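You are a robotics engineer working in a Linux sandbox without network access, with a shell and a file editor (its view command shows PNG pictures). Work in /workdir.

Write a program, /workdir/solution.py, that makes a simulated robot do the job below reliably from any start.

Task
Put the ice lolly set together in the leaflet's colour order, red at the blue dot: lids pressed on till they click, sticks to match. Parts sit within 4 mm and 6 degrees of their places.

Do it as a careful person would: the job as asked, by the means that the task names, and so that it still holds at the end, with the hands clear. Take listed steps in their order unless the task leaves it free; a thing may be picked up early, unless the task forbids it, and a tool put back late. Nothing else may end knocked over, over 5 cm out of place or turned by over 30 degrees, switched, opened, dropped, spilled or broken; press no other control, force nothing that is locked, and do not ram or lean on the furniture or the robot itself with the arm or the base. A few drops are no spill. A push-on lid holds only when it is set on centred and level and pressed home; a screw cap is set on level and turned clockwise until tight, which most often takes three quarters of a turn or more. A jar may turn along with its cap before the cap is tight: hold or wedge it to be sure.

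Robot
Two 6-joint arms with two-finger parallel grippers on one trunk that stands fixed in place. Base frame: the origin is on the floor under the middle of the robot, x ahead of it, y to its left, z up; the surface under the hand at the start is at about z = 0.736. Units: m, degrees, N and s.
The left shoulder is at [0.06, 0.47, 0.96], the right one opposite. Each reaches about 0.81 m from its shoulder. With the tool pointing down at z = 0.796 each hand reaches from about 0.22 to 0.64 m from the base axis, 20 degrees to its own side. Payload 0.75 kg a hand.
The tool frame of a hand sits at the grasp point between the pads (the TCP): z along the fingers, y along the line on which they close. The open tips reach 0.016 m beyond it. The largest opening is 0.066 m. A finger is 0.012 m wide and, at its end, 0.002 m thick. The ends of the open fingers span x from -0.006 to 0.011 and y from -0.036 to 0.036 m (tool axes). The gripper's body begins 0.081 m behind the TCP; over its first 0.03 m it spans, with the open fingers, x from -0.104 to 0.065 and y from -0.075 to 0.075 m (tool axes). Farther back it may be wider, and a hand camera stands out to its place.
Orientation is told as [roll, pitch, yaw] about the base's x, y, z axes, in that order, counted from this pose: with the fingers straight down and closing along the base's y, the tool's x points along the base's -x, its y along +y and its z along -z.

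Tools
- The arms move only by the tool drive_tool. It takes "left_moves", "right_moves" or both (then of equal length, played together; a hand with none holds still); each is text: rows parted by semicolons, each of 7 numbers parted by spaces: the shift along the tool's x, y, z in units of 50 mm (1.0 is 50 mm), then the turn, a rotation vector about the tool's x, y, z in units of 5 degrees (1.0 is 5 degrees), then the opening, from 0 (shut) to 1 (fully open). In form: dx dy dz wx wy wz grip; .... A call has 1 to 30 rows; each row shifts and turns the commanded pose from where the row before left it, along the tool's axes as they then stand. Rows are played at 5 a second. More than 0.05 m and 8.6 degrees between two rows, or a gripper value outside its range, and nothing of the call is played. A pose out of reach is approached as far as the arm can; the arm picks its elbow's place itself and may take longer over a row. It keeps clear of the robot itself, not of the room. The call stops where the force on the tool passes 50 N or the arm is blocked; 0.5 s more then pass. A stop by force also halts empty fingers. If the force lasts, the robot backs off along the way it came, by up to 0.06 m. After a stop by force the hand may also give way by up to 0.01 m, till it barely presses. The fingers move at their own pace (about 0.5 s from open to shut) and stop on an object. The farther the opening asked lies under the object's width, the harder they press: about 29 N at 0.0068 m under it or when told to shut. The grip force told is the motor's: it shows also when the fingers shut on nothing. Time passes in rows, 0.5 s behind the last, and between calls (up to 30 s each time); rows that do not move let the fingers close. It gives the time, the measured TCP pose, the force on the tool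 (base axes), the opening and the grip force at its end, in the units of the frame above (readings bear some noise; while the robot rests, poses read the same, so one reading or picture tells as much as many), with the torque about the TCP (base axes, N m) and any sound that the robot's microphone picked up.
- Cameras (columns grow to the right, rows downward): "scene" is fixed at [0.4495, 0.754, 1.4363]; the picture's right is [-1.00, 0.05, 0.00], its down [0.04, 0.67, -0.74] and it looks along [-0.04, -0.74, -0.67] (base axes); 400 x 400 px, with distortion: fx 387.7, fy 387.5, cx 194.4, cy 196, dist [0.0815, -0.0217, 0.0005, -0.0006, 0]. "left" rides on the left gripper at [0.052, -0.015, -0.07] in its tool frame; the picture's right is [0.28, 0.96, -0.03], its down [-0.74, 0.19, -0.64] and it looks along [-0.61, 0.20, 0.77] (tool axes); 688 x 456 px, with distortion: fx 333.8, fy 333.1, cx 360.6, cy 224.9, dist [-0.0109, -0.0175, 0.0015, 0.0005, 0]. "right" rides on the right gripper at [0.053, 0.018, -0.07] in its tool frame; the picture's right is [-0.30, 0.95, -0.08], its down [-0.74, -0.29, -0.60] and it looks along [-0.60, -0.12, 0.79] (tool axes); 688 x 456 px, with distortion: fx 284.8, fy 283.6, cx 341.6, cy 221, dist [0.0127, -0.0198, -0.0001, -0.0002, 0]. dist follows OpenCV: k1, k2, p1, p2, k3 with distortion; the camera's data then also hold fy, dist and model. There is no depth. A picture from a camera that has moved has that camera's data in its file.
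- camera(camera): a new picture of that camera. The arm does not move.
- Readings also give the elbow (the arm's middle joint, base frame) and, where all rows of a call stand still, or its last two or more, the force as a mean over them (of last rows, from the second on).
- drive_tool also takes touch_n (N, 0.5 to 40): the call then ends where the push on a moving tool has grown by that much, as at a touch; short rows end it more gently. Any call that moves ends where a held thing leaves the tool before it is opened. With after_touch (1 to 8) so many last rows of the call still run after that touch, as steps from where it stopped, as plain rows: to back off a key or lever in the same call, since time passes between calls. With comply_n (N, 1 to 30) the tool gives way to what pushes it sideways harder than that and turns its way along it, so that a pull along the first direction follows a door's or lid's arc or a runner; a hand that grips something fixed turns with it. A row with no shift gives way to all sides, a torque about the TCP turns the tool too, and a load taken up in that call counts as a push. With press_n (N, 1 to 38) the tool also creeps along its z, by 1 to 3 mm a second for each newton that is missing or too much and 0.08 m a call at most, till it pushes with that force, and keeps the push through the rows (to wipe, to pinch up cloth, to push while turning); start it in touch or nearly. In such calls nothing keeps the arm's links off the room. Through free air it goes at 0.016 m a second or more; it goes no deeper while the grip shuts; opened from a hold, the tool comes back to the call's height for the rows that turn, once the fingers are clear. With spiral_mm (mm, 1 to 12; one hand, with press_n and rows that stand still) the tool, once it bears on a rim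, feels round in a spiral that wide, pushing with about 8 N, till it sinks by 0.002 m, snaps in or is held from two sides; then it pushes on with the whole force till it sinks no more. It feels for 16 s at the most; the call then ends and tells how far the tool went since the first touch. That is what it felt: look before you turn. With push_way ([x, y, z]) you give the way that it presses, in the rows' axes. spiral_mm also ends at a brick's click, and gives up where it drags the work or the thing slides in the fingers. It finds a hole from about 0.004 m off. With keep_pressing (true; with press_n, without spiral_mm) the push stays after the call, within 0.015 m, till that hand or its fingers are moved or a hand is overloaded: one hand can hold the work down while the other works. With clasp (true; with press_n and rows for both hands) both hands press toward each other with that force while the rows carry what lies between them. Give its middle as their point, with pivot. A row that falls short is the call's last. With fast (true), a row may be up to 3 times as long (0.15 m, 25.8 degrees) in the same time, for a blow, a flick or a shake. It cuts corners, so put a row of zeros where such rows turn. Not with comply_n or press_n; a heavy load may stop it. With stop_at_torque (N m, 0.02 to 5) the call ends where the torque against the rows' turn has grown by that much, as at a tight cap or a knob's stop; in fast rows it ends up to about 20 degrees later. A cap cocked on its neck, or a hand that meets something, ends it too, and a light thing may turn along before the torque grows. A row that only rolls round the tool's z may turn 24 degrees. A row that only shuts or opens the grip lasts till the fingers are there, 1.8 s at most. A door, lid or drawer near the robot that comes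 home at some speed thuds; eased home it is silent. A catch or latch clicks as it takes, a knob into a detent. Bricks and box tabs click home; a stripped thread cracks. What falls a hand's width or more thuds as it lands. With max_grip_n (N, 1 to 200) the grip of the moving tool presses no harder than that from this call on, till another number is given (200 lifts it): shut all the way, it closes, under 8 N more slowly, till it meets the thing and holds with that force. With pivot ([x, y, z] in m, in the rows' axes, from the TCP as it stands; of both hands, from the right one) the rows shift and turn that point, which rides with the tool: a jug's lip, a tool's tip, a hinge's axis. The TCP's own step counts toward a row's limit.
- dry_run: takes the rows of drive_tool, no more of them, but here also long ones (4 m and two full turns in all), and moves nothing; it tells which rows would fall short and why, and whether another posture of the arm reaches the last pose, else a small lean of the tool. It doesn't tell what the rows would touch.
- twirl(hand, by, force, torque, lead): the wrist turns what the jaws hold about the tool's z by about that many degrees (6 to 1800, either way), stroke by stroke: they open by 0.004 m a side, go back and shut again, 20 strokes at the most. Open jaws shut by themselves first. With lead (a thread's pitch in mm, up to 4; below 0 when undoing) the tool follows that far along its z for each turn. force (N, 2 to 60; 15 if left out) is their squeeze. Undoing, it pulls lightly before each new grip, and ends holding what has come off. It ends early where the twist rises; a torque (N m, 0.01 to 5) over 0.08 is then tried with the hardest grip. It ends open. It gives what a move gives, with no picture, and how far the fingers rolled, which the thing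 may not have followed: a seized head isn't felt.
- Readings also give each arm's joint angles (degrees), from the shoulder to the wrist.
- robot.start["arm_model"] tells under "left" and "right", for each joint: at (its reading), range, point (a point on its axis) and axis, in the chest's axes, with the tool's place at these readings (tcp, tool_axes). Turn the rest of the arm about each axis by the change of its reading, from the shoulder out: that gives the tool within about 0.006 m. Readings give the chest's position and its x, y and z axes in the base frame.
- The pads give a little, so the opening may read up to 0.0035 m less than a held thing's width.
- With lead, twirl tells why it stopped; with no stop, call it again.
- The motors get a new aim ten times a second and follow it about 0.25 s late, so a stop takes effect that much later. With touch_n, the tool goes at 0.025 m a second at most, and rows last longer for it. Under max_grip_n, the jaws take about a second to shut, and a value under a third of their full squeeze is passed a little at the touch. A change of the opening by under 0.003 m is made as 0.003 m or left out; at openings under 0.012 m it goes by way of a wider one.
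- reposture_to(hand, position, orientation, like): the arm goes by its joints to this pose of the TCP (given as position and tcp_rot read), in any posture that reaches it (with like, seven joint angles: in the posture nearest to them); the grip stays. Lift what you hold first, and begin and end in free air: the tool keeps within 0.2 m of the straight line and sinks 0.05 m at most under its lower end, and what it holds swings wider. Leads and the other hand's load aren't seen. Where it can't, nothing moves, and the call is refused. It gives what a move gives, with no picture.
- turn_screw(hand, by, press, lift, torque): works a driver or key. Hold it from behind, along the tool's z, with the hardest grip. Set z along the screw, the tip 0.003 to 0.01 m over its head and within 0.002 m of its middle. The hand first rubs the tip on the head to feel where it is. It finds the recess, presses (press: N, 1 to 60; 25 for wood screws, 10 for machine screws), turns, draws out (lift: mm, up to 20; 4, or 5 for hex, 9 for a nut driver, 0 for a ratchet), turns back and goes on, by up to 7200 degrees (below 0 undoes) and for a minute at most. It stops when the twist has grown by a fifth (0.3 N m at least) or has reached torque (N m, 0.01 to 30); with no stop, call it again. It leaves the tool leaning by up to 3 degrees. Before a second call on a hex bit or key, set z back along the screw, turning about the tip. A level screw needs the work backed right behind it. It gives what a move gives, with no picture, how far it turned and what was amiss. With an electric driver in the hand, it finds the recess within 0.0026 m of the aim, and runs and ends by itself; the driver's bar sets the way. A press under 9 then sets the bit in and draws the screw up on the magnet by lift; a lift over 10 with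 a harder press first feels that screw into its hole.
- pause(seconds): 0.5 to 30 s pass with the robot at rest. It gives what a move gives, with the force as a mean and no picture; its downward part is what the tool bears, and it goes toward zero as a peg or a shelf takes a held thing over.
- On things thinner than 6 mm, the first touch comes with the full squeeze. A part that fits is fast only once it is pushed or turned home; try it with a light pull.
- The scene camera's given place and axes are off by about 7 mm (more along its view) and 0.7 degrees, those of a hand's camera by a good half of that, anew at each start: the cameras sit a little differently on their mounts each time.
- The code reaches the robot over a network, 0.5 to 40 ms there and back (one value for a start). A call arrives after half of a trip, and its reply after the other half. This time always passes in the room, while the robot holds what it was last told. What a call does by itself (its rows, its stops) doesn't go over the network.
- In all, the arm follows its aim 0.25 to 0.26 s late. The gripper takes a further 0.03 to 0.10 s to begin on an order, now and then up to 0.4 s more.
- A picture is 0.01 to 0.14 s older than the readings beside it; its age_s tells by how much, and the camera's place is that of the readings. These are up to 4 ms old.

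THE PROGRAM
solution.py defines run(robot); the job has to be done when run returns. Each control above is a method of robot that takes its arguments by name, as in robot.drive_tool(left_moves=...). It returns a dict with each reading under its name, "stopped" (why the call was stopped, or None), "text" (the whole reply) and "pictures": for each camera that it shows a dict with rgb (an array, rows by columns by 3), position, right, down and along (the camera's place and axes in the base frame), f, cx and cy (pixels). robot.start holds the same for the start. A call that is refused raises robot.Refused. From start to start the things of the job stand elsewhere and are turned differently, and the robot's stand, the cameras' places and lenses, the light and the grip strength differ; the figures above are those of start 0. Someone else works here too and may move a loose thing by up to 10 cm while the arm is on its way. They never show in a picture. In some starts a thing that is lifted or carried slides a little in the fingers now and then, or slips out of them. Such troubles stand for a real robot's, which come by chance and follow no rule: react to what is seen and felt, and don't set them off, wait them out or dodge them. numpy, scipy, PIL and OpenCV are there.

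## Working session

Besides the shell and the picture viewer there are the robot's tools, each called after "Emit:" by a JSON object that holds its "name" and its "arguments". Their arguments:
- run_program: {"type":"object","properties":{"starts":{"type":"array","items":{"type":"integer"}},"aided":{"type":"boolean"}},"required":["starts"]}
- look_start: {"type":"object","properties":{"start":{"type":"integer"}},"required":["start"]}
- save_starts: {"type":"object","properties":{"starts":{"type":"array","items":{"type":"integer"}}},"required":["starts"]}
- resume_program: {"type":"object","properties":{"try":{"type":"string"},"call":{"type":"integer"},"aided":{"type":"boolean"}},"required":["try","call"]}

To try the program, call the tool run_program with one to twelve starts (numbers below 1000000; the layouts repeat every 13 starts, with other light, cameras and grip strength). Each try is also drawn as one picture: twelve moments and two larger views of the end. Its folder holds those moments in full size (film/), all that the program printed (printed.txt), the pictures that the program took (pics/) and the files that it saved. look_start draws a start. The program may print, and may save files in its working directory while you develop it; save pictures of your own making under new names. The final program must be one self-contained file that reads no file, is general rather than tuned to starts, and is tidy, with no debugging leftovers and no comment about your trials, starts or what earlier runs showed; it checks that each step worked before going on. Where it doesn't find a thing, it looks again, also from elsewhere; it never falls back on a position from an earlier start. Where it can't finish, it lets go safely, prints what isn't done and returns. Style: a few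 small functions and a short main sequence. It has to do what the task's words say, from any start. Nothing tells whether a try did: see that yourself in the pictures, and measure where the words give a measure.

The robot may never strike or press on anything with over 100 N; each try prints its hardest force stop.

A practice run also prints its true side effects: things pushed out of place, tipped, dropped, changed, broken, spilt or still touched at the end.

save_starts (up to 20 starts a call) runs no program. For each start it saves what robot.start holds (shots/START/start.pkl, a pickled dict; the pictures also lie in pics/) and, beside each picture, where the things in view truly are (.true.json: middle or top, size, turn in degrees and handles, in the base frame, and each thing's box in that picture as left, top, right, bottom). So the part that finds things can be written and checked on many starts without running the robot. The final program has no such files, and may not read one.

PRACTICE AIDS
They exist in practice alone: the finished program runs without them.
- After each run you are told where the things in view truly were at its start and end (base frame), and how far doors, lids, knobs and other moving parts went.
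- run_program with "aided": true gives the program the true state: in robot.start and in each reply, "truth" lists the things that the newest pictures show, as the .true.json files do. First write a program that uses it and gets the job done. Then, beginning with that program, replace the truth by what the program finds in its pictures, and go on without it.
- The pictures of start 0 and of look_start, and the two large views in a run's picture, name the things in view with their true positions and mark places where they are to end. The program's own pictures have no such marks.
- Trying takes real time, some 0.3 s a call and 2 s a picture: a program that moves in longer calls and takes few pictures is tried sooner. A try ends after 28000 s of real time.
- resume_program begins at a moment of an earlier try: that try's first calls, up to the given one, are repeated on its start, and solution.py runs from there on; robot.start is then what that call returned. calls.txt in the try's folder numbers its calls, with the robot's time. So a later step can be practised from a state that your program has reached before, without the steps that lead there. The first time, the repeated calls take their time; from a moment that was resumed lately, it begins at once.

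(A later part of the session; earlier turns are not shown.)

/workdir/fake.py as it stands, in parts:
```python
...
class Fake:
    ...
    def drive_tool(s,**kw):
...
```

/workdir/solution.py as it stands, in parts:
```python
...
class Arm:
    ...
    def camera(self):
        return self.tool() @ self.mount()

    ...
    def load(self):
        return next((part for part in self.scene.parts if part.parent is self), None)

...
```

View /workdir/tmp/m.png

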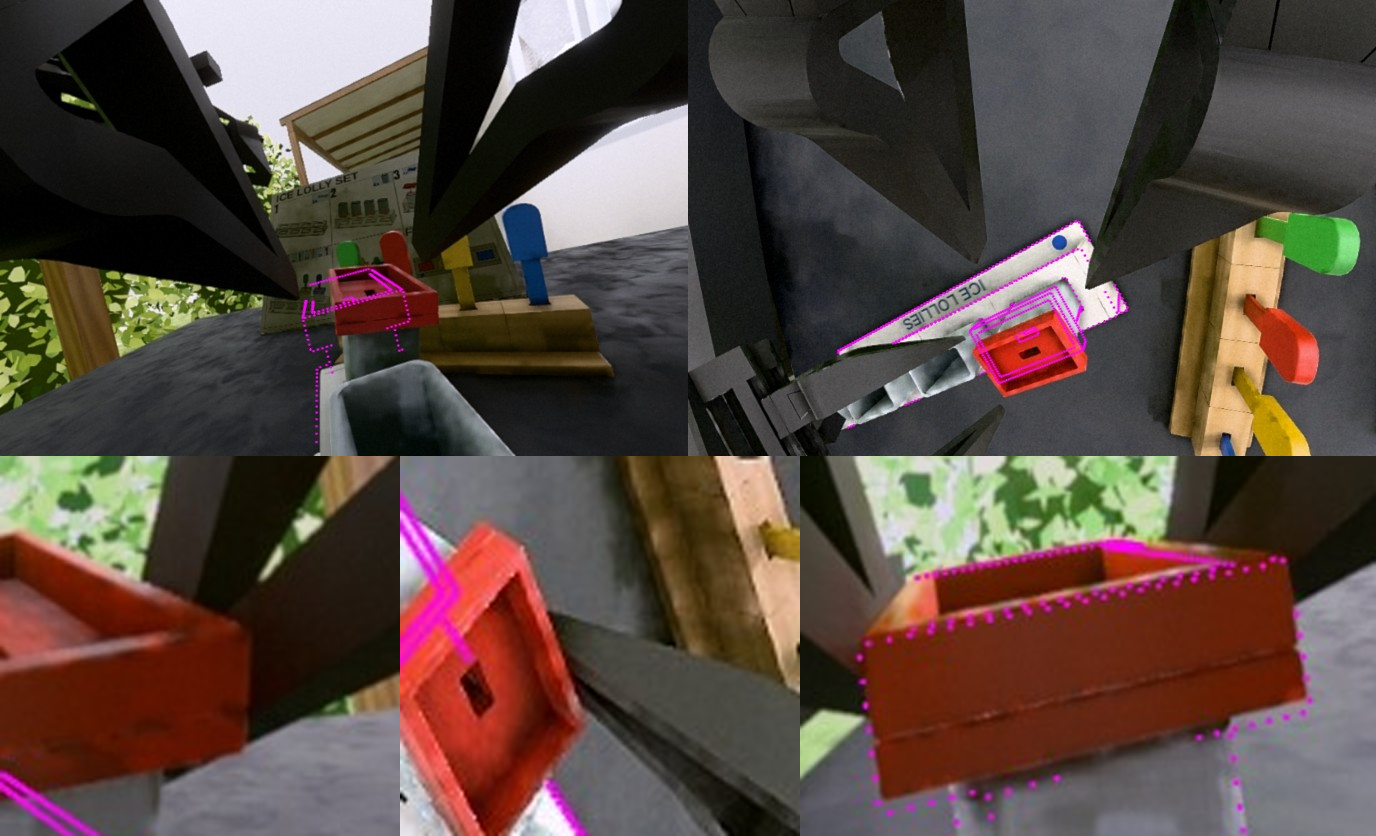

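```bash
cd /workdir && sed -n '306,311p' runs/023_start221/calls.txt | cut -c1-200; cat > xlib.py <<'E'
import numpy as np
from scipy.spatial.transform import Rotation as R
class X:
    def __init__(s,robot,side='right'): s.r,s.side,s.last,s.g=robot,side,robot.start,0
    def go(s,d=(0,0,0),n=1,g=None,tool=False,w=(0,0,0),**kw):
        if g is not None: s.g=g/66
        M=(R.from_euler('xyz',s.last[s.side+'_tcp_rot'],degrees=True)*R.from_euler('y',180,degrees=True)).as_matrix()
        v=(np.array(d) if tool else M.T@np.array(d))/50/n
        s.last=s.r.drive_tool(**{s.side+'_moves':';'.join([' '.join('%.5f'%x for x in (*v,*np.array(w)/5/n,s.g))]*n)},**kw)
        print('go',d,g,*[s.last[s.side+'_'+k] for k in ('position','force','width','finger_force')],s.last['stopped'] or '',[l for l in s.last['text'].split('\n') if 'heard' in l] or '')
    def see(s):
        t=s.r.camera(camera='left')['truth'];s.r.camera(camera='right')
        print('  ',[(x['name'],[x[k] for k in x if k in('centre','middle','yaw','turn')]) for x in (t if isinstance(t,list) else t['things']) if x['name'] in ('lolly stand','red drip lid')])
E
cat xlib.py > solution.py; cat >> solution.py <<'E'
def run(robot):
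    x=X(robot);x.see()
    x.go(n=3,g=44);x.see()
    x.go(n=3,g=52);x.see()
    x.go((0,0,-3));x.see()
    x.go((0,0,-3));x.see()
    x.go(n=3,g=63);x.see()
E
python3 -c "
import json,glob;t=json.load(open(glob.glob('shots/0/**/*left*.true.json',recursive=True)[0]));print(str(t)[:400])"
```

```text
306 449.6 s drive_tool
307 450.6 s drive_tool
308 451.7 s drive_tool
309 453.0 s drive_tool
310 454.7 s drive_tool
311 454.7 s camera
{'time_s': 0.0, 'things': [{'name': 'lolly stand', 'centre': [0.361, 0.069, 0.763], 'size': [0.31, 0.085, 0.053], 'yaw': -76.0, 'tilt': 0, 'foot_top_z': [0.736, 0.79], 'box': [-14, -35, 429, 78]}, {'name': 'lolly mould', 'centre': [0.496, 0.402, 0.782], 'size': [0.049, 0.028, 0.09], 'yaw': -5.0, 'tilt': 0, 'foot_top_z': [0.736, 0.827], 'box': [486, 207, 515, 230]}, {'name': 'red lolly stick', 'cen
```

Emit:
{"name": "resume_program", "arguments": {"try": "023_start221", "call": 308, "aided": true}}

```text
start 221: the program ran to its end; ended at 457 s after 17 calls; force stops 0; side effects: none; picture: runs/024_start221/film.png
truly, at the start (base frame, m): lolly stand middle [0.361, 0.069, 0.763], turned -76.0 degrees; lolly mould middle [0.496, 0.402, 0.782], turned -5.0 degrees; red lolly stick middle [0.548, 0.163, 0.802], turned -91.0 degrees; lolly mould middle [0.576, 0.262, 0.782], turned 148.0 degrees; yellow lolly stick middle [0.546, 0.057, 0.802], turned -91.0 degrees; lolly mould middle [0.395, 0.359, 0.782], turned -9.0 degrees; green lolly stick middle [0.545, 0.004, 0.802], turned -91.0 degrees; lolly mould middle [0.481, 0.313, 0.782], turned 172.0 degrees; blue lolly stick middle [0.547, 0.11, 0.802], turned -91.0 degrees; red drip lid middle [0.505, -0.21, 0.745], turned 46.0 degrees; yellow drip lid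 middle [0.301, -0.084, 0.745], turned -168.0 degrees; green drip lid middle [0.376, -0.219, 0.745], turned -9.0 degrees; blue drip lid middle [0.556, -0.083, 0.745], turned 3.0 degrees; stick holder middle [0.545, 0.083, 0.757], turned -91.0 degrees
truly, at the end (base frame, m): lolly stand middle [0.36, 0.083, 0.763], turned -77.0 degrees; lolly mould middle [0.353, 0.12, 0.787], turned -77.0 degrees; red lolly stick middle [0.548, 0.163, 0.802], turned -91.0 degrees; yellow lolly stick middle [0.546, 0.057, 0.802], turned -91.0 degrees; lolly mould middle [0.369, 0.048, 0.787], turned -77.0 degrees; green lolly stick middle [0.545, 0.004, 0.802], turned -91.0 degrees; lolly mould middle [0.335, 0.192, 0.787], turned 104.0 degrees; blue lolly stick middle [0.547, 0.11, 0.802], turned -91.0 degrees; red drip lid middle [0.335, 0.192, 0.835], turned 103.0 degrees; yellow drip lid middle [0.301, -0.084, 0.745], turned -168.0 degrees; green drip lid middle [0.376, -0.219, 0.745], turned -9.0 degrees; blue drip lid middle [0.556, -0.083, 0.745], turned 3.0 degrees; stick holder middle [0.545, 0.083, 0.757], turned -91.0 degrees
   [('lolly stand', [[0.358, 0.083, 0.763], -76.0]), ('red drip lid', [[0.332, 0.191, 0.835], 103.0])]
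go (0, 0, 0) 44 [0.3328, 0.1854, 0.8439] [1.1, 1.8, 0.7] 0.0442 0.0  
   [('lolly stand', [[0.36, 0.083, 0.763], -77.0]), ('red drip lid', [[0.335, 0.192, 0.835], 103.0])]
go (0, 0, 0) 52 [0.3329, 0.185, 0.8432] [-1.5, -2.0, 1.0] 0.0524 0.0  
   [('lolly stand', [[0.36, 0.083, 0.763], -77.0]), ('red drip lid', [[0.335, 0.192, 0.835], 103.0])]
go (0, 0, -3) None [0.3326, 0.1846, 0.8413] [0.3, -0.7, 1.7] 0.0524 0.1  
   [('lolly stand', [[0.36, 0.083, 0.763], -77.0]), ('red drip lid', [[0.335, 0.192, 0.835], 103.0])]
go (0, 0, -3) None [0.3328, 0.1848, 0.838] [0.2, 0.0, 2.3] 0.0524 0.1  
   [('lolly stand', [[0.36, 0.083, 0.763], -77.0]), ('red drip lid', [[0.335, 0.192, 0.835], 103.0])]
go (0, 0, 0) 63 [0.333, 0.1847, 0.837] [-2.1, -3.1, 0.3] 0.0634 0.0  
   [('lolly stand', [[0.36, 0.083, 0.763], -77.0]), ('red drip lid', [[0.335, 0.192, 0.835], 103.0])]
```

```bash
cd /workdir && wc -l src/*.py
```

```text
      2 src/ckpt.py
     62 src/dev.py
     18 src/exp_fault.py
     15 src/exp_noise.py
     19 src/exp_press.py
      9 src/exp_survey.py
     14 src/go.py
    171 src/p1_geom.py
    219 src/p2_vision.py
    207 src/p3_arm.py
    158 src/p4_scene.py
    168 src/p5_paths.py
    185 src/p6_find.py
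    131 src/p7_plan.py
    248 src/p8_handle.py
    198 src/p9_job.py
   1824 total
```

```bash
cd /workdir && cat src/p8_handle.py
```

```text
# ---------------------------------------------------------------- handling

HELD_PLAY, TABLE_PLAY, TIPPED = spread(1.5, 0.7, 1.5, 1.2, 2, 1.2), spread(3, 3, 1, 2, 2, 4), spread(0, 0, 1, 4, 4, 0)
HOME_PLAY = {'mould': spread(0.7, 0.7, 0.3, 1.5, 1.5, 1.5), 'lid': spread(0.4, 0.4, 0.5, 0.6, 0.6, 1),
             'stick': SEAT_PLAY['stick']}
SHOULDER, TIPS, SEATED, POCKET = np.eye(6)[1], np.array([0.002, 0, 0.016]), 0.002, 0.004


def look_at(scene, arms, part, least=SEEN):
    if scene.look(arms, part)[part.lid() or part] < least:
        (part.lid() or part).lose()
        raise Trouble(f'the {part} is not where it was')


def misfit(part, goal):
    """The shift and turn of a part against a goal."""
    return untwist(inv(goal_pose(goal)) @ rigid(part.pose()))


def tool_over(part, goal, height):
    """The tool pose that holds the part so high over its goal."""
    up = rigid(goal.parent.pose())[:3, 2]
    return shift(*height * up) @ goal_pose(goal) @ inv(rigid(part.pose())) @ part.parent.tool()


def foot(part):
    """The middle of a held part's lower end in the tool frame."""
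    return carry(inv(part.parent.tool()), part.pose()[:3, 3])


def squeezed(part, arm):
    """The part's pose in the hand once the pads have centred and squared it."""
    local = inv(arm.pose()) @ part.pose()
    axis = local[:3, abs(np.array(kind_of(part).sizes) * MM - arm.get('width')).argmin()]
    squaring = Rotation.align_vectors([(0, 1, 0)], [axis * np.sign(axis[1])])[0]
    local = inv(PAD) @ turn(*squaring.as_rotvec()) @ PAD @ local
    return shift(y=-local[1, 3]) @ local


def grasp_pose(scene, part, grasp):
    """The tool pose for a grasp of the part as last seen; it leans a little more or less if the arm needs that."""
    poses = [rigid(part.pose()) @ grasp.pose @ inv(PAD) @ turn(y=lean * DEG) @ PAD for lean in (0, 2, -2, 4, -4, 6, -6)]
    bold, obstacles = grasp._replace(slack=0.7), scene.obstacles(part)[1:]
    return next((pose for pose in poses if effort(bold, pose, LIFT, grasp.opening, obstacles) < np.inf), poses[0])


def pick(scene, part, grasp):
    """Take a part and lift it clear."""
    arm = grasp.arm
    travel(arm, arm.reach(rigid(part.pose()) @ grasp.pose @ BACK_OFF))
    arm.grip(grasp.opening)
    for short, least in ((0.025, SEEN), (0, DIMLY_SEEN)):
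        look_at(scene, [arm], part, least)
        pose = grasp_pose(scene, part, grasp)
        settle(arm, pose @ shift(z=(inv(pose) @ arm.tool())[2, 3]), np.zeros(3), 0.002, 0.004)
        glide(arm, pose @ shift(z=-short))
    settle(arm, pose, np.zeros(3), 0.001)
    log(' at grasp', untwist(inv(pose) @ arm.tool()) / UNIT) #dbg
    arm.grip(0)
    log(' width', arm.get('width'), grasp.width) #dbg
    if not 0.4 * grasp.width < arm.get('width') < grasp.width + 0.004:
        arm.grip(grasp.opening)
        part.lose()
        raise Trouble(f'the fingers missed the {part}')
    up = part.pose()[:3, 2] * (part.goal.depth + 0.02) if part.parent is part.goal.parent else (0, 0, LIFT)
    part.attach(arm, np.eye(4), squeezed(part, arm), HELD_PLAY)
    glide(arm, shift(*up) @ arm.tool(), 0.008, learn=False)
    scene.look([arm], part)
    log(' in hand', untwist(inv(grasp.pose) @ inv(rigid(part.pose())) @ arm.tool()) / UNIT) #dbg


def watch(scene, part, goal):
    """Set the free hand's camera across the line of sight of the working one. Returns the arms that can see."""
    arm, mouth = part.parent, goal_pose(goal) @ shift(z=goal.depth * scene.scale())
    points = carry(mouth, np.vstack([ring(46, 26, 8), ring(20, 10, 20), ring(20, 10, 40)]))
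    sight = points.mean(0) - arm.camera()[:3, 3]
    low = tool_over(part, goal, 0)
    postures = [arm.solve(pose, np.inf) for pose in (arm.tool(), low, low @ BACK_OFF)]
    avoid = [body for q in postures for body in arm.bodies(q, load=False)]
    shunned = np.array([sight / norm(sight), mouth[:3, 0]])
    q = viewpoint(arm.other, points, 0.2, lambda q, eye: (shunned @ eye[:3, 2]) ** 2 @ (4, 2), (20, 32, 45, 58), avoid)
    try:
        travel(arm.other, q)
    except Trouble:
        return [arm]
    log(' observer at %.2f, cos %.2f' % (norm(arm.other.camera()[:3, 3] - mouth[:3, 3]), unit(sight) @ unit(mouth[:3, 3] - arm.other.camera()[:3, 3]))) #dbg
    return [arm, arm.other]


def height_over(scene, eyes, part, goal):
    """Measure a held part and its seat anew; returns the part's height over the seat's mouth."""
    seen = scene.look(eyes, goal.parent, part)
    if not any(seen[link] >= SEEN for link in goal.parent.chain()):
        goal.parent.chain()[0].lose()
        raise Trouble(f'the {goal.parent} is not to be seen')
    if seen[part.lid() or part] < DIMLY_SEEN:
        raise Trouble(f'the {part} is not to be seen in the fingers')
    log(' misfit', misfit(part, goal) / UNIT - (0, 0, goal.depth * scene.scale() / MM, 0, 0, 0), goal.parent in seen) #dbg
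    return misfit(part, goal)[2] - goal.depth * scene.scale()


def sink(arm, point, depth):
    """Lower a point of the tool frame by the shoulder alone."""
    nudge(arm, SHOULDER * depth / -arm.slopes(point)[2, 1], learn=False)


def line_up(scene, eyes, part, goal, aside):
    """Hold the part just over the mouth of its seat, as seen in the newest pictures. Returns how high."""
    arm, mouth = part.parent, goal.depth * scene.scale()
    height_over(scene, eyes, part, goal)
    settle(arm, tool_over(part, goal, mouth + 0.007), foot(part), 0.002, 0.003)
    arm.relax(0.7 * SHOULDER)
    for _ in range(4):
        height_over(scene, eyes, part, goal)
        if trim(arm, foot(part), carry(goal_pose(goal), np.r_[aside, mouth]), kind_of(part).tolerance):
            break
    log(' pre', misfit(part, goal) / UNIT - (0, 0, mouth / MM, 0, 0, 0)) #dbg
    return misfit(part, goal)[2] - mouth


def enter(scene, eyes, part, goal):
    """Dip the part's lower end into its seat, after a miss again close by. Returns the tool pose that seats it."""
    arm = part.parent
    for attempt in range(8):
        height = line_up(scene, eyes, part, goal, RNG.standard_normal(2) * 0.12 * MM * attempt)
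        seated = tool_over(part, goal, 0)
        for depth in (max(0.002, height + 0.004), 0.003):
            sink(arm, foot(part), depth)
            height = height_over(scene, eyes, part, goal)
            log(' PECK', attempt, '%.1f' % (height / MM)) #dbg
            if height < -0.0025:
                return seated
            if height > -0.0008:
                break
        sink(arm, foot(part), height - 0.008)
    raise Trouble(f'the {part} does not go in')


def slide_in(scene, eyes, part, goal):
    """Bring a mould or stick down to the bottom of its seat. A mould that lands beside its pocket is dipped into it."""
    arm = part.parent
    glide(arm, shift(z=0.005) @ enter(scene, eyes, part, goal), 0.008, learn=False)
    sink(arm, foot(part), max(0, misfit(part, goal)[2] + MM * (part.kind == 'mould')))
    log(' down', misfit(part, goal) / UNIT) #dbg
    if part.kind == 'mould' and height_over(scene, eyes, part, goal._replace(depth=0)) > SEATED:
        sink(arm, foot(part), -0.007)
        enter(scene, eyes, part, goal._replace(depth=POCKET))


def snap_on(scene, eyes, lid, goal):
    """Set a lid into its mould and press it home. A click on the way means that it is home already."""
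    clicks = scene.clicks
    try:
        enter(scene, eyes, lid, goal)
        press(lid.parent, foot(lid))
    except Trouble:
        if scene.clicks == clicks:
            raise


def press(arm, point):
    """Push a point of the tool frame straight down, ever harder till it clicks or slips, then ease off."""
    rest, give = arm.read + arm.sag, -arm.slopes(point)[2] / STIFFNESS
    for force in range(4, 45, 4):
        height = arm.reading()[2, 3]
        going = arm.send(arm.between(arm.aim, rest + give * force) + [rest + give * force])
        log(' press', force, arm.get('force'), (arm.aim - arm.read) / DEG, arm.get('position')) #dbg
        if not going or (force > 20 and arm.load() and arm.reading()[2, 3] < height - 0.8 * MM):
            break
    arm.send(arm.between(arm.aim, rest + give * 6))


def let_go(scene, arm):
    """Open the fingers as wide as there is room."""
    obstacles = scene.obstacles()[1:]
    openings = np.minimum(arm.get('width') + np.array([0.009, 0.014, 0.02, 0.028]), FULL_OPENING)
    gaps = [clearance(arm.bodies(opening=opening, load=False), obstacles, 0.005) for opening in openings]
    arm.grip(openings[np.argmax(openings / 8 + gaps)])


def sits(part, leeway):
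    """Whether a part stands straight in its seat, no higher than by the leeway."""
    error = inv(goal_pose(part.goal)) @ rigid(part.pose())
    return part.parent is part.goal.parent and -POCKET < error[2, 3] < leeway and error[2, 2] > math.cos(4 * DEG)


def question(scene, parts):
    """Before a look that is to judge these parts: allow that the moulds among them have tipped."""
    for part in parts:
        if part.parent is scene.stand:
            scene.belief.loosen(part.slot, TIPPED)


def judge(part):
    """Note whether a part sits as it should. A mould under a loose lid has to wait till that is settled."""
    lid = part.lid()
    if part.goal and part.parent is part.goal.parent and part.root() and (not lid or lid.clicked):
        part.done = part.clicked if part.kind == 'lid' else sits(part, POCKET if lid else SEATED)
        log(' JUDGE', part, untwist(inv(part.joint @ part.offset) @ part.local()) / UNIT, part.done) #dbg
        if part.done:
            part.attach(part.parent, part.joint, part.offset, HOME_PLAY[part.kind])


def check(scene, eyes, part):
    """Look how a part sits that has just been left, and what it sits in."""
    question(scene, part.chain())
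    look_at(scene, eyes, part)
    for link in part.chain():
        judge(link)


def place(scene, part, goal):
    """Bring the held part to a goal and let go."""
    arm, eyes, clicks = part.parent, [part.parent], scene.clicks
    travel(arm, arm.reach(tool_over(part, goal, goal.depth * scene.scale() + (0.02 if goal.depth else 0.035))))
    if goal.depth:
        eyes = watch(scene, part, goal)
        (snap_on if part.kind == 'lid' else slide_in)(scene, eyes, part, goal)
    else:
        settle(arm, tool_over(part, goal, 0.006 + needed_rise(arm, tool_over(part, goal, 0))), np.zeros(3), 0.003)
        sink(arm, np.zeros(3), 0.007)
    let_go(scene, arm)
    part.attach(*goal[:3], SEAT_PLAY[part.kind] if goal.depth else TABLE_PLAY)
    part.done = part.clicked = part.kind == 'lid' and scene.clicks > clicks
    back_off(arm)
    check(scene, eyes, part)


def tamp(scene, lid):
    """Press a lid that lies in its mould home with the fingertips."""
    options, clicks = grasps(scene, lid, rigid(lid.pose())), scene.clicks
    grasp = min(options, key=lambda grasp: grasp.cost + 30 * grasp.pose[2, 2]) if options else plan_move(scene, lid)[0]
    log('TAMP', desc(grasp)) #dbg
    arm, on_tray = grasp.arm, shift(*(0, 0, 0.011) - carry(grasp.pose, TIPS)) @ grasp.pose
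    travel(arm, arm.reach(rigid(lid.pose()) @ shift(z=0.03) @ on_tray))
    arm.grip(0.013)
    look_at(scene, [arm], lid, DIMLY_SEEN)
    for height in (0.02, 0.008):
        settle(arm, rigid(lid.pose()) @ shift(z=height) @ on_tray, TIPS, 0.0012)
    with contextlib.suppress(Trouble):
        glide(arm, rigid(lid.pose()) @ on_tray, learn=False)
        press(arm, TIPS)
    lid.done = lid.clicked = scene.clicks > clicks
    glide(arm, shift(z=0.03) @ arm.tool(), learn=False)
    check(scene, [arm], lid)
    lid.done = lid.clicked = lid.clicked or sits(lid, SEATED / 2)
```

```bash
cd /workdir && cat src/p9_job.py && cat solution.py | tail -60
```

```text
# ---------------------------------------------------------------- the job

PLACES = np.mgrid[0.26:0.75:0.04, -0.46:0.57:0.04, 0.78:0.79].reshape(3, -1).T
MIDDLE = PLACES[(abs(PLACES[:, :2] - (0.38, 0.02)) < (0.1, 0.17)).all(1)]
OUT_OF_REACH, TRIES = 50, 10


def own_half(arm, places):
    return places[places[:, 1] * np.sign(arm.shoulder[1]) > -0.05]


def review(scene, views):
    """Hold the loose things against fresh views, and search these for whatever is missing."""
    for part in scene.parts[::-1]:
        if part.root() is scene and not part.done and len(best := clearest(scene, part, views)[:3]) > 1:
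            if scene.track(best, part) < SEEN:
                log(' gone', part) #dbg
                part.lose()
    for part in sorted(scene.parts, key=lambda part: part.kind == 'mould') * 2:
        if not part.parent and find(scene, part, views):
            log(' found', part, 'on', part.parent, part.centre() / MM, rigid(part.pose())[2, :3], '%.2f' % DEV['share']) #dbg
            judge(part)


def search(scene, part):
    """Look for a lost thing: round where it was last seen, all over the table, and where it most seems to be."""
    views, arms, centre = [], [arm for arm in scene.arms if not arm.load()], part.last_seen
    for radius in (0.12, 0.22, np.inf, 0.1):
        log('SEARCH', part, radius) #dbg
        near = PLACES if centre is None else PLACES[norm(PLACES[:, :2] - centre[:2, 3], axis=1) < radius]
        for arm in arms:
            places = own_half(arm, near) if len(arms) > 1 else near
            views += survey(arm, places, (3 + len(places) // 40) * (len(places) > 3), views)
        if views:
            review(scene, views)
            centre = hunch(scene, part, views) if len(near) == len(PLACES) else centre
        if part.parent:
            return
    part.tries += 5
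    raise Trouble(f'the {part} was not found')


def explore(scene):
    """Picture the table from both hands till the stand, its dot and the leaflet are found. Returns the views."""
    views, calibrated = [], False
    for _ in range(4):
        for arm in scene.arms:
            views += survey(arm, dot_places(scene)[:, 0] if calibrated else MIDDLE, 4, [])
            views += survey(arm, own_half(arm, PLACES), 7, views)
        calibrated = calibrated or calibrate(scene, views)
        log('explore', calibrated, len(views), scene.scale()) #dbg
        if calibrated and orient(scene, views) and read_leaflet(scene, views):
            return views
    raise Trouble('the stand, its dot or the leaflet was not found')


def take_stock(scene):
    """Find all things before any is touched."""
    views = explore(scene)
    review(scene, views)
    for part in scene.parts:
        if not part.parent:
            part.last_seen = hunch(scene, part, views)
            with contextlib.suppress(Trouble):
                search(scene, part)


def cost_of(scene, part, goals):
    options = grasps(scene, part, rigid(part.pose())) if part.root() and goals[0].parent.root() else []
    return [min(best_way(scene, part, options, goal)[0], OUT_OF_REACH) if options else OUT_OF_REACH for goal in goals]


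def assign(scene):
    """Give each mould a window within its reach, and each lid and stick its place in the leaflet's order."""
    windows = [Goal(scene.stand, shift(x * MM, 0, 47 * MM), shift(z=-42 * MM), 0.0451) for x in WINDOWS]
    costs = {mould: cost_of(scene, mould, windows) for mould in scene.moulds}
    row = min(itertools.permutations(scene.moulds), key=lambda row: sum(costs[mould][k] for k, mould in enumerate(row)))
    for window, mould, colour in zip(windows, row, scene.order):
        mould.goal = window
        scene.lids[colour].goal = Goal(mould, shift(z=79 * MM), np.eye(4), 0.006)
        scene.sticks[colour].goal = Goal(scene.lids[colour], shift(z=-56.5 * MM), np.eye(4), 0.0666)


def next_part(scene):
    """The part in a hand, or the next by the leaflet's steps: the hardest first, while there is most room.

    What has failed again and again waits till the others are out of its way.
    """
    held = [part for part in scene.parts if part.parent in scene.arms]
    ranks = {part: (part.tries // 3, list(KINDS).index(part.kind), part.parent is not None) for part in scene.parts
             if part.goal and not part.done and part.tries < TRIES and (part.kind == 'mould' or part.goal.parent.done)}
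    first = held or [part for part in ranks if ranks[part] == min(ranks.values())]
    return max(first, key=lambda part: cost_of(scene, part, [part.goal])[0] % OUT_OF_REACH, default=None)


def advance(scene, part):
    """Bring a part to its place, or to a stopover on the way there."""
    fast_lids = [lid for lid in scene.lids.values() if lid.clicked and lid.goal.parent is part]
    for needed in (part.goal.parent, part, *fast_lids):
        if not needed.root():
            search(scene, needed.chain()[0])
    if part.done or not (part.root() and part.goal.parent.root()):
        return
    if part.kind == 'lid' and part.tries % 3 and sits(part, POCKET):
        return tamp(scene, part)
    if part.root() is scene:
        grasp = plan_move(scene, part)[0]
        log('MOVE', part, desc(grasp), grasp.slack) #dbg
        pick(scene, part, grasp)
    place(scene, part, plan_move(scene, part)[1])


def set_aside(scene, part):
    """Put a held part down on a free place; failing that, let it go where it is."""
    arm = part.parent
    stops = [stop for group in stopovers(scene, part) for stop in group if not stop.depth]
    options = [best_way(scene, part, [held_grasp(part)], stop) for stop in stops]
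    with contextlib.suppress(Trouble):
        if stop := min(options, key=lambda way: way[0], default=[None])[-1]:
            place(scene, part, stop)
    if arm.load():
        arm.grip(arm.get('width') + 0.01)
        part.lose()


def recover(scene, arm):
    """After trouble: feel whether the hand still holds its part, and rise clear. A stubborn part is put down."""
    part = arm.load()
    arm.grip(arm.opening)
    if part and arm.get('width') < 0.0015:
        print(f'{part}: it has left the fingers')
        part.lose()
    with contextlib.suppress(Trouble):
        for _ in range(4):
            if arm.tool()[2, 3] < scene.pose()[2, 3] + 0.24:
                glide(arm, shift(z=0.02) @ arm.tool(), learn=False)
    if arm.load() and part.tries >= 3:
        set_aside(scene, part)


def assemble(scene):
    """Work on the parts till each is done or has been tried often enough."""
    checkpoint(scene) #dbg
    for part in scene.parts:
        part.tries = min(part.tries, TRIES - 4)
    while scene.stand.tries < TRIES and (part := next_part(scene)):
        part.tries += 1
        try:
            advance(scene, part)
        except (Trouble, scene.robot.Refused, np.linalg.LinAlgError) as trouble:
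            print(f'{part}: {trouble}')
            log('TROUBLE', trouble) #dbg
            for arm in scene.arms:
                recover(scene, arm)
        checkpoint(scene) #dbg


def inspect(scene):
    """Look at the set from both hands and judge its parts anew. Tells whether all is done."""
    if scene.stand.parent:
        places = PLACES[norm((PLACES - scene.stand.centre())[:, :2], axis=1) < 0.13]
        views = [view for arm in scene.arms for view in survey(arm, places, 2, [])]
        built = [part for part in scene.parts if scene.stand in part.chain()]
        question(scene, built)
        shares = [scene.track(clearest(scene, part, views)[:3], part) for part in built]
        for part, share in zip(built, shares):
            log(' FINAL', part, '%.2f' % share) #dbg
            if share < DIMLY_SEEN and not any(other.parent is part for other in built):
                part.lose()
            judge(part)
    return all(part.done for part in scene.parts if part.goal)


def withdraw(scene):
    """Put down what is still held, take the hands clear and tell what is not done."""
    for arm in scene.arms:
        with contextlib.suppress(Trouble, scene.robot.Refused):
            if arm.load():
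                set_aside(scene, arm.load())
            travel(arm, PARKED)
    undone = [str(part) for part in scene.parts if part.kind in KINDS and not part.done]
    print('Not done: ' + ', '.join(undone) if undone else 'The lolly set is put together.')


def run(robot):
    scene = Scene(robot)
    try:
        take_stock(scene)
        assign(scene)
        for _ in range(3):
            assemble(scene)
            if inspect(scene):
                break
    except (Trouble, robot.Refused) as trouble:
        print(trouble)
    withdraw(scene)
import numpy as np
from scipy.spatial.transform import Rotation as R
class X:
    def __init__(s,robot,side='right'): s.r,s.side,s.last,s.g=robot,side,robot.start,0
    def go(s,d=(0,0,0),n=1,g=None,tool=False,w=(0,0,0),**kw):
        if g is not None: s.g=g/66
        M=(R.from_euler('xyz',s.last[s.side+'_tcp_rot'],degrees=True)*R.from_euler('y',180,degrees=True)).as_matrix()
        v=(np.array(d) if tool else M.T@np.array(d))/50/n
        s.last=s.r.drive_tool(**{s.side+'_moves':';'.join([' '.join('%.5f'%x for x in (*v,*np.array(w)/5/n,s.g))]*n)},**kw)
        print('go',d,g,*[s.last[s.side+'_'+k] for k in ('position','force','width','finger_force')],s.last['stopped'] or '',[l for l in s.last['text'].split('\n') if 'heard' in l] or '')
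    def see(s):
        t=s.r.camera(camera='left')['truth'];s.r.camera(camera='right')
        print('  ',[(x['name'],[x[k] for k in x if k in('centre','middle','yaw','turn')]) for x in (t if isinstance(t,list) else t['things']) if x['name'] in ('lolly stand','red drip lid')])
def run(robot):
    x=X(robot);x.see()
    x.go(n=3,g=44);x.see()
    x.go(n=3,g=52);x.see()
    x.go((0,0,-3));x.see()
    x.go((0,0,-3));x.see()
    x.go(n=3,g=63);x.see()
```

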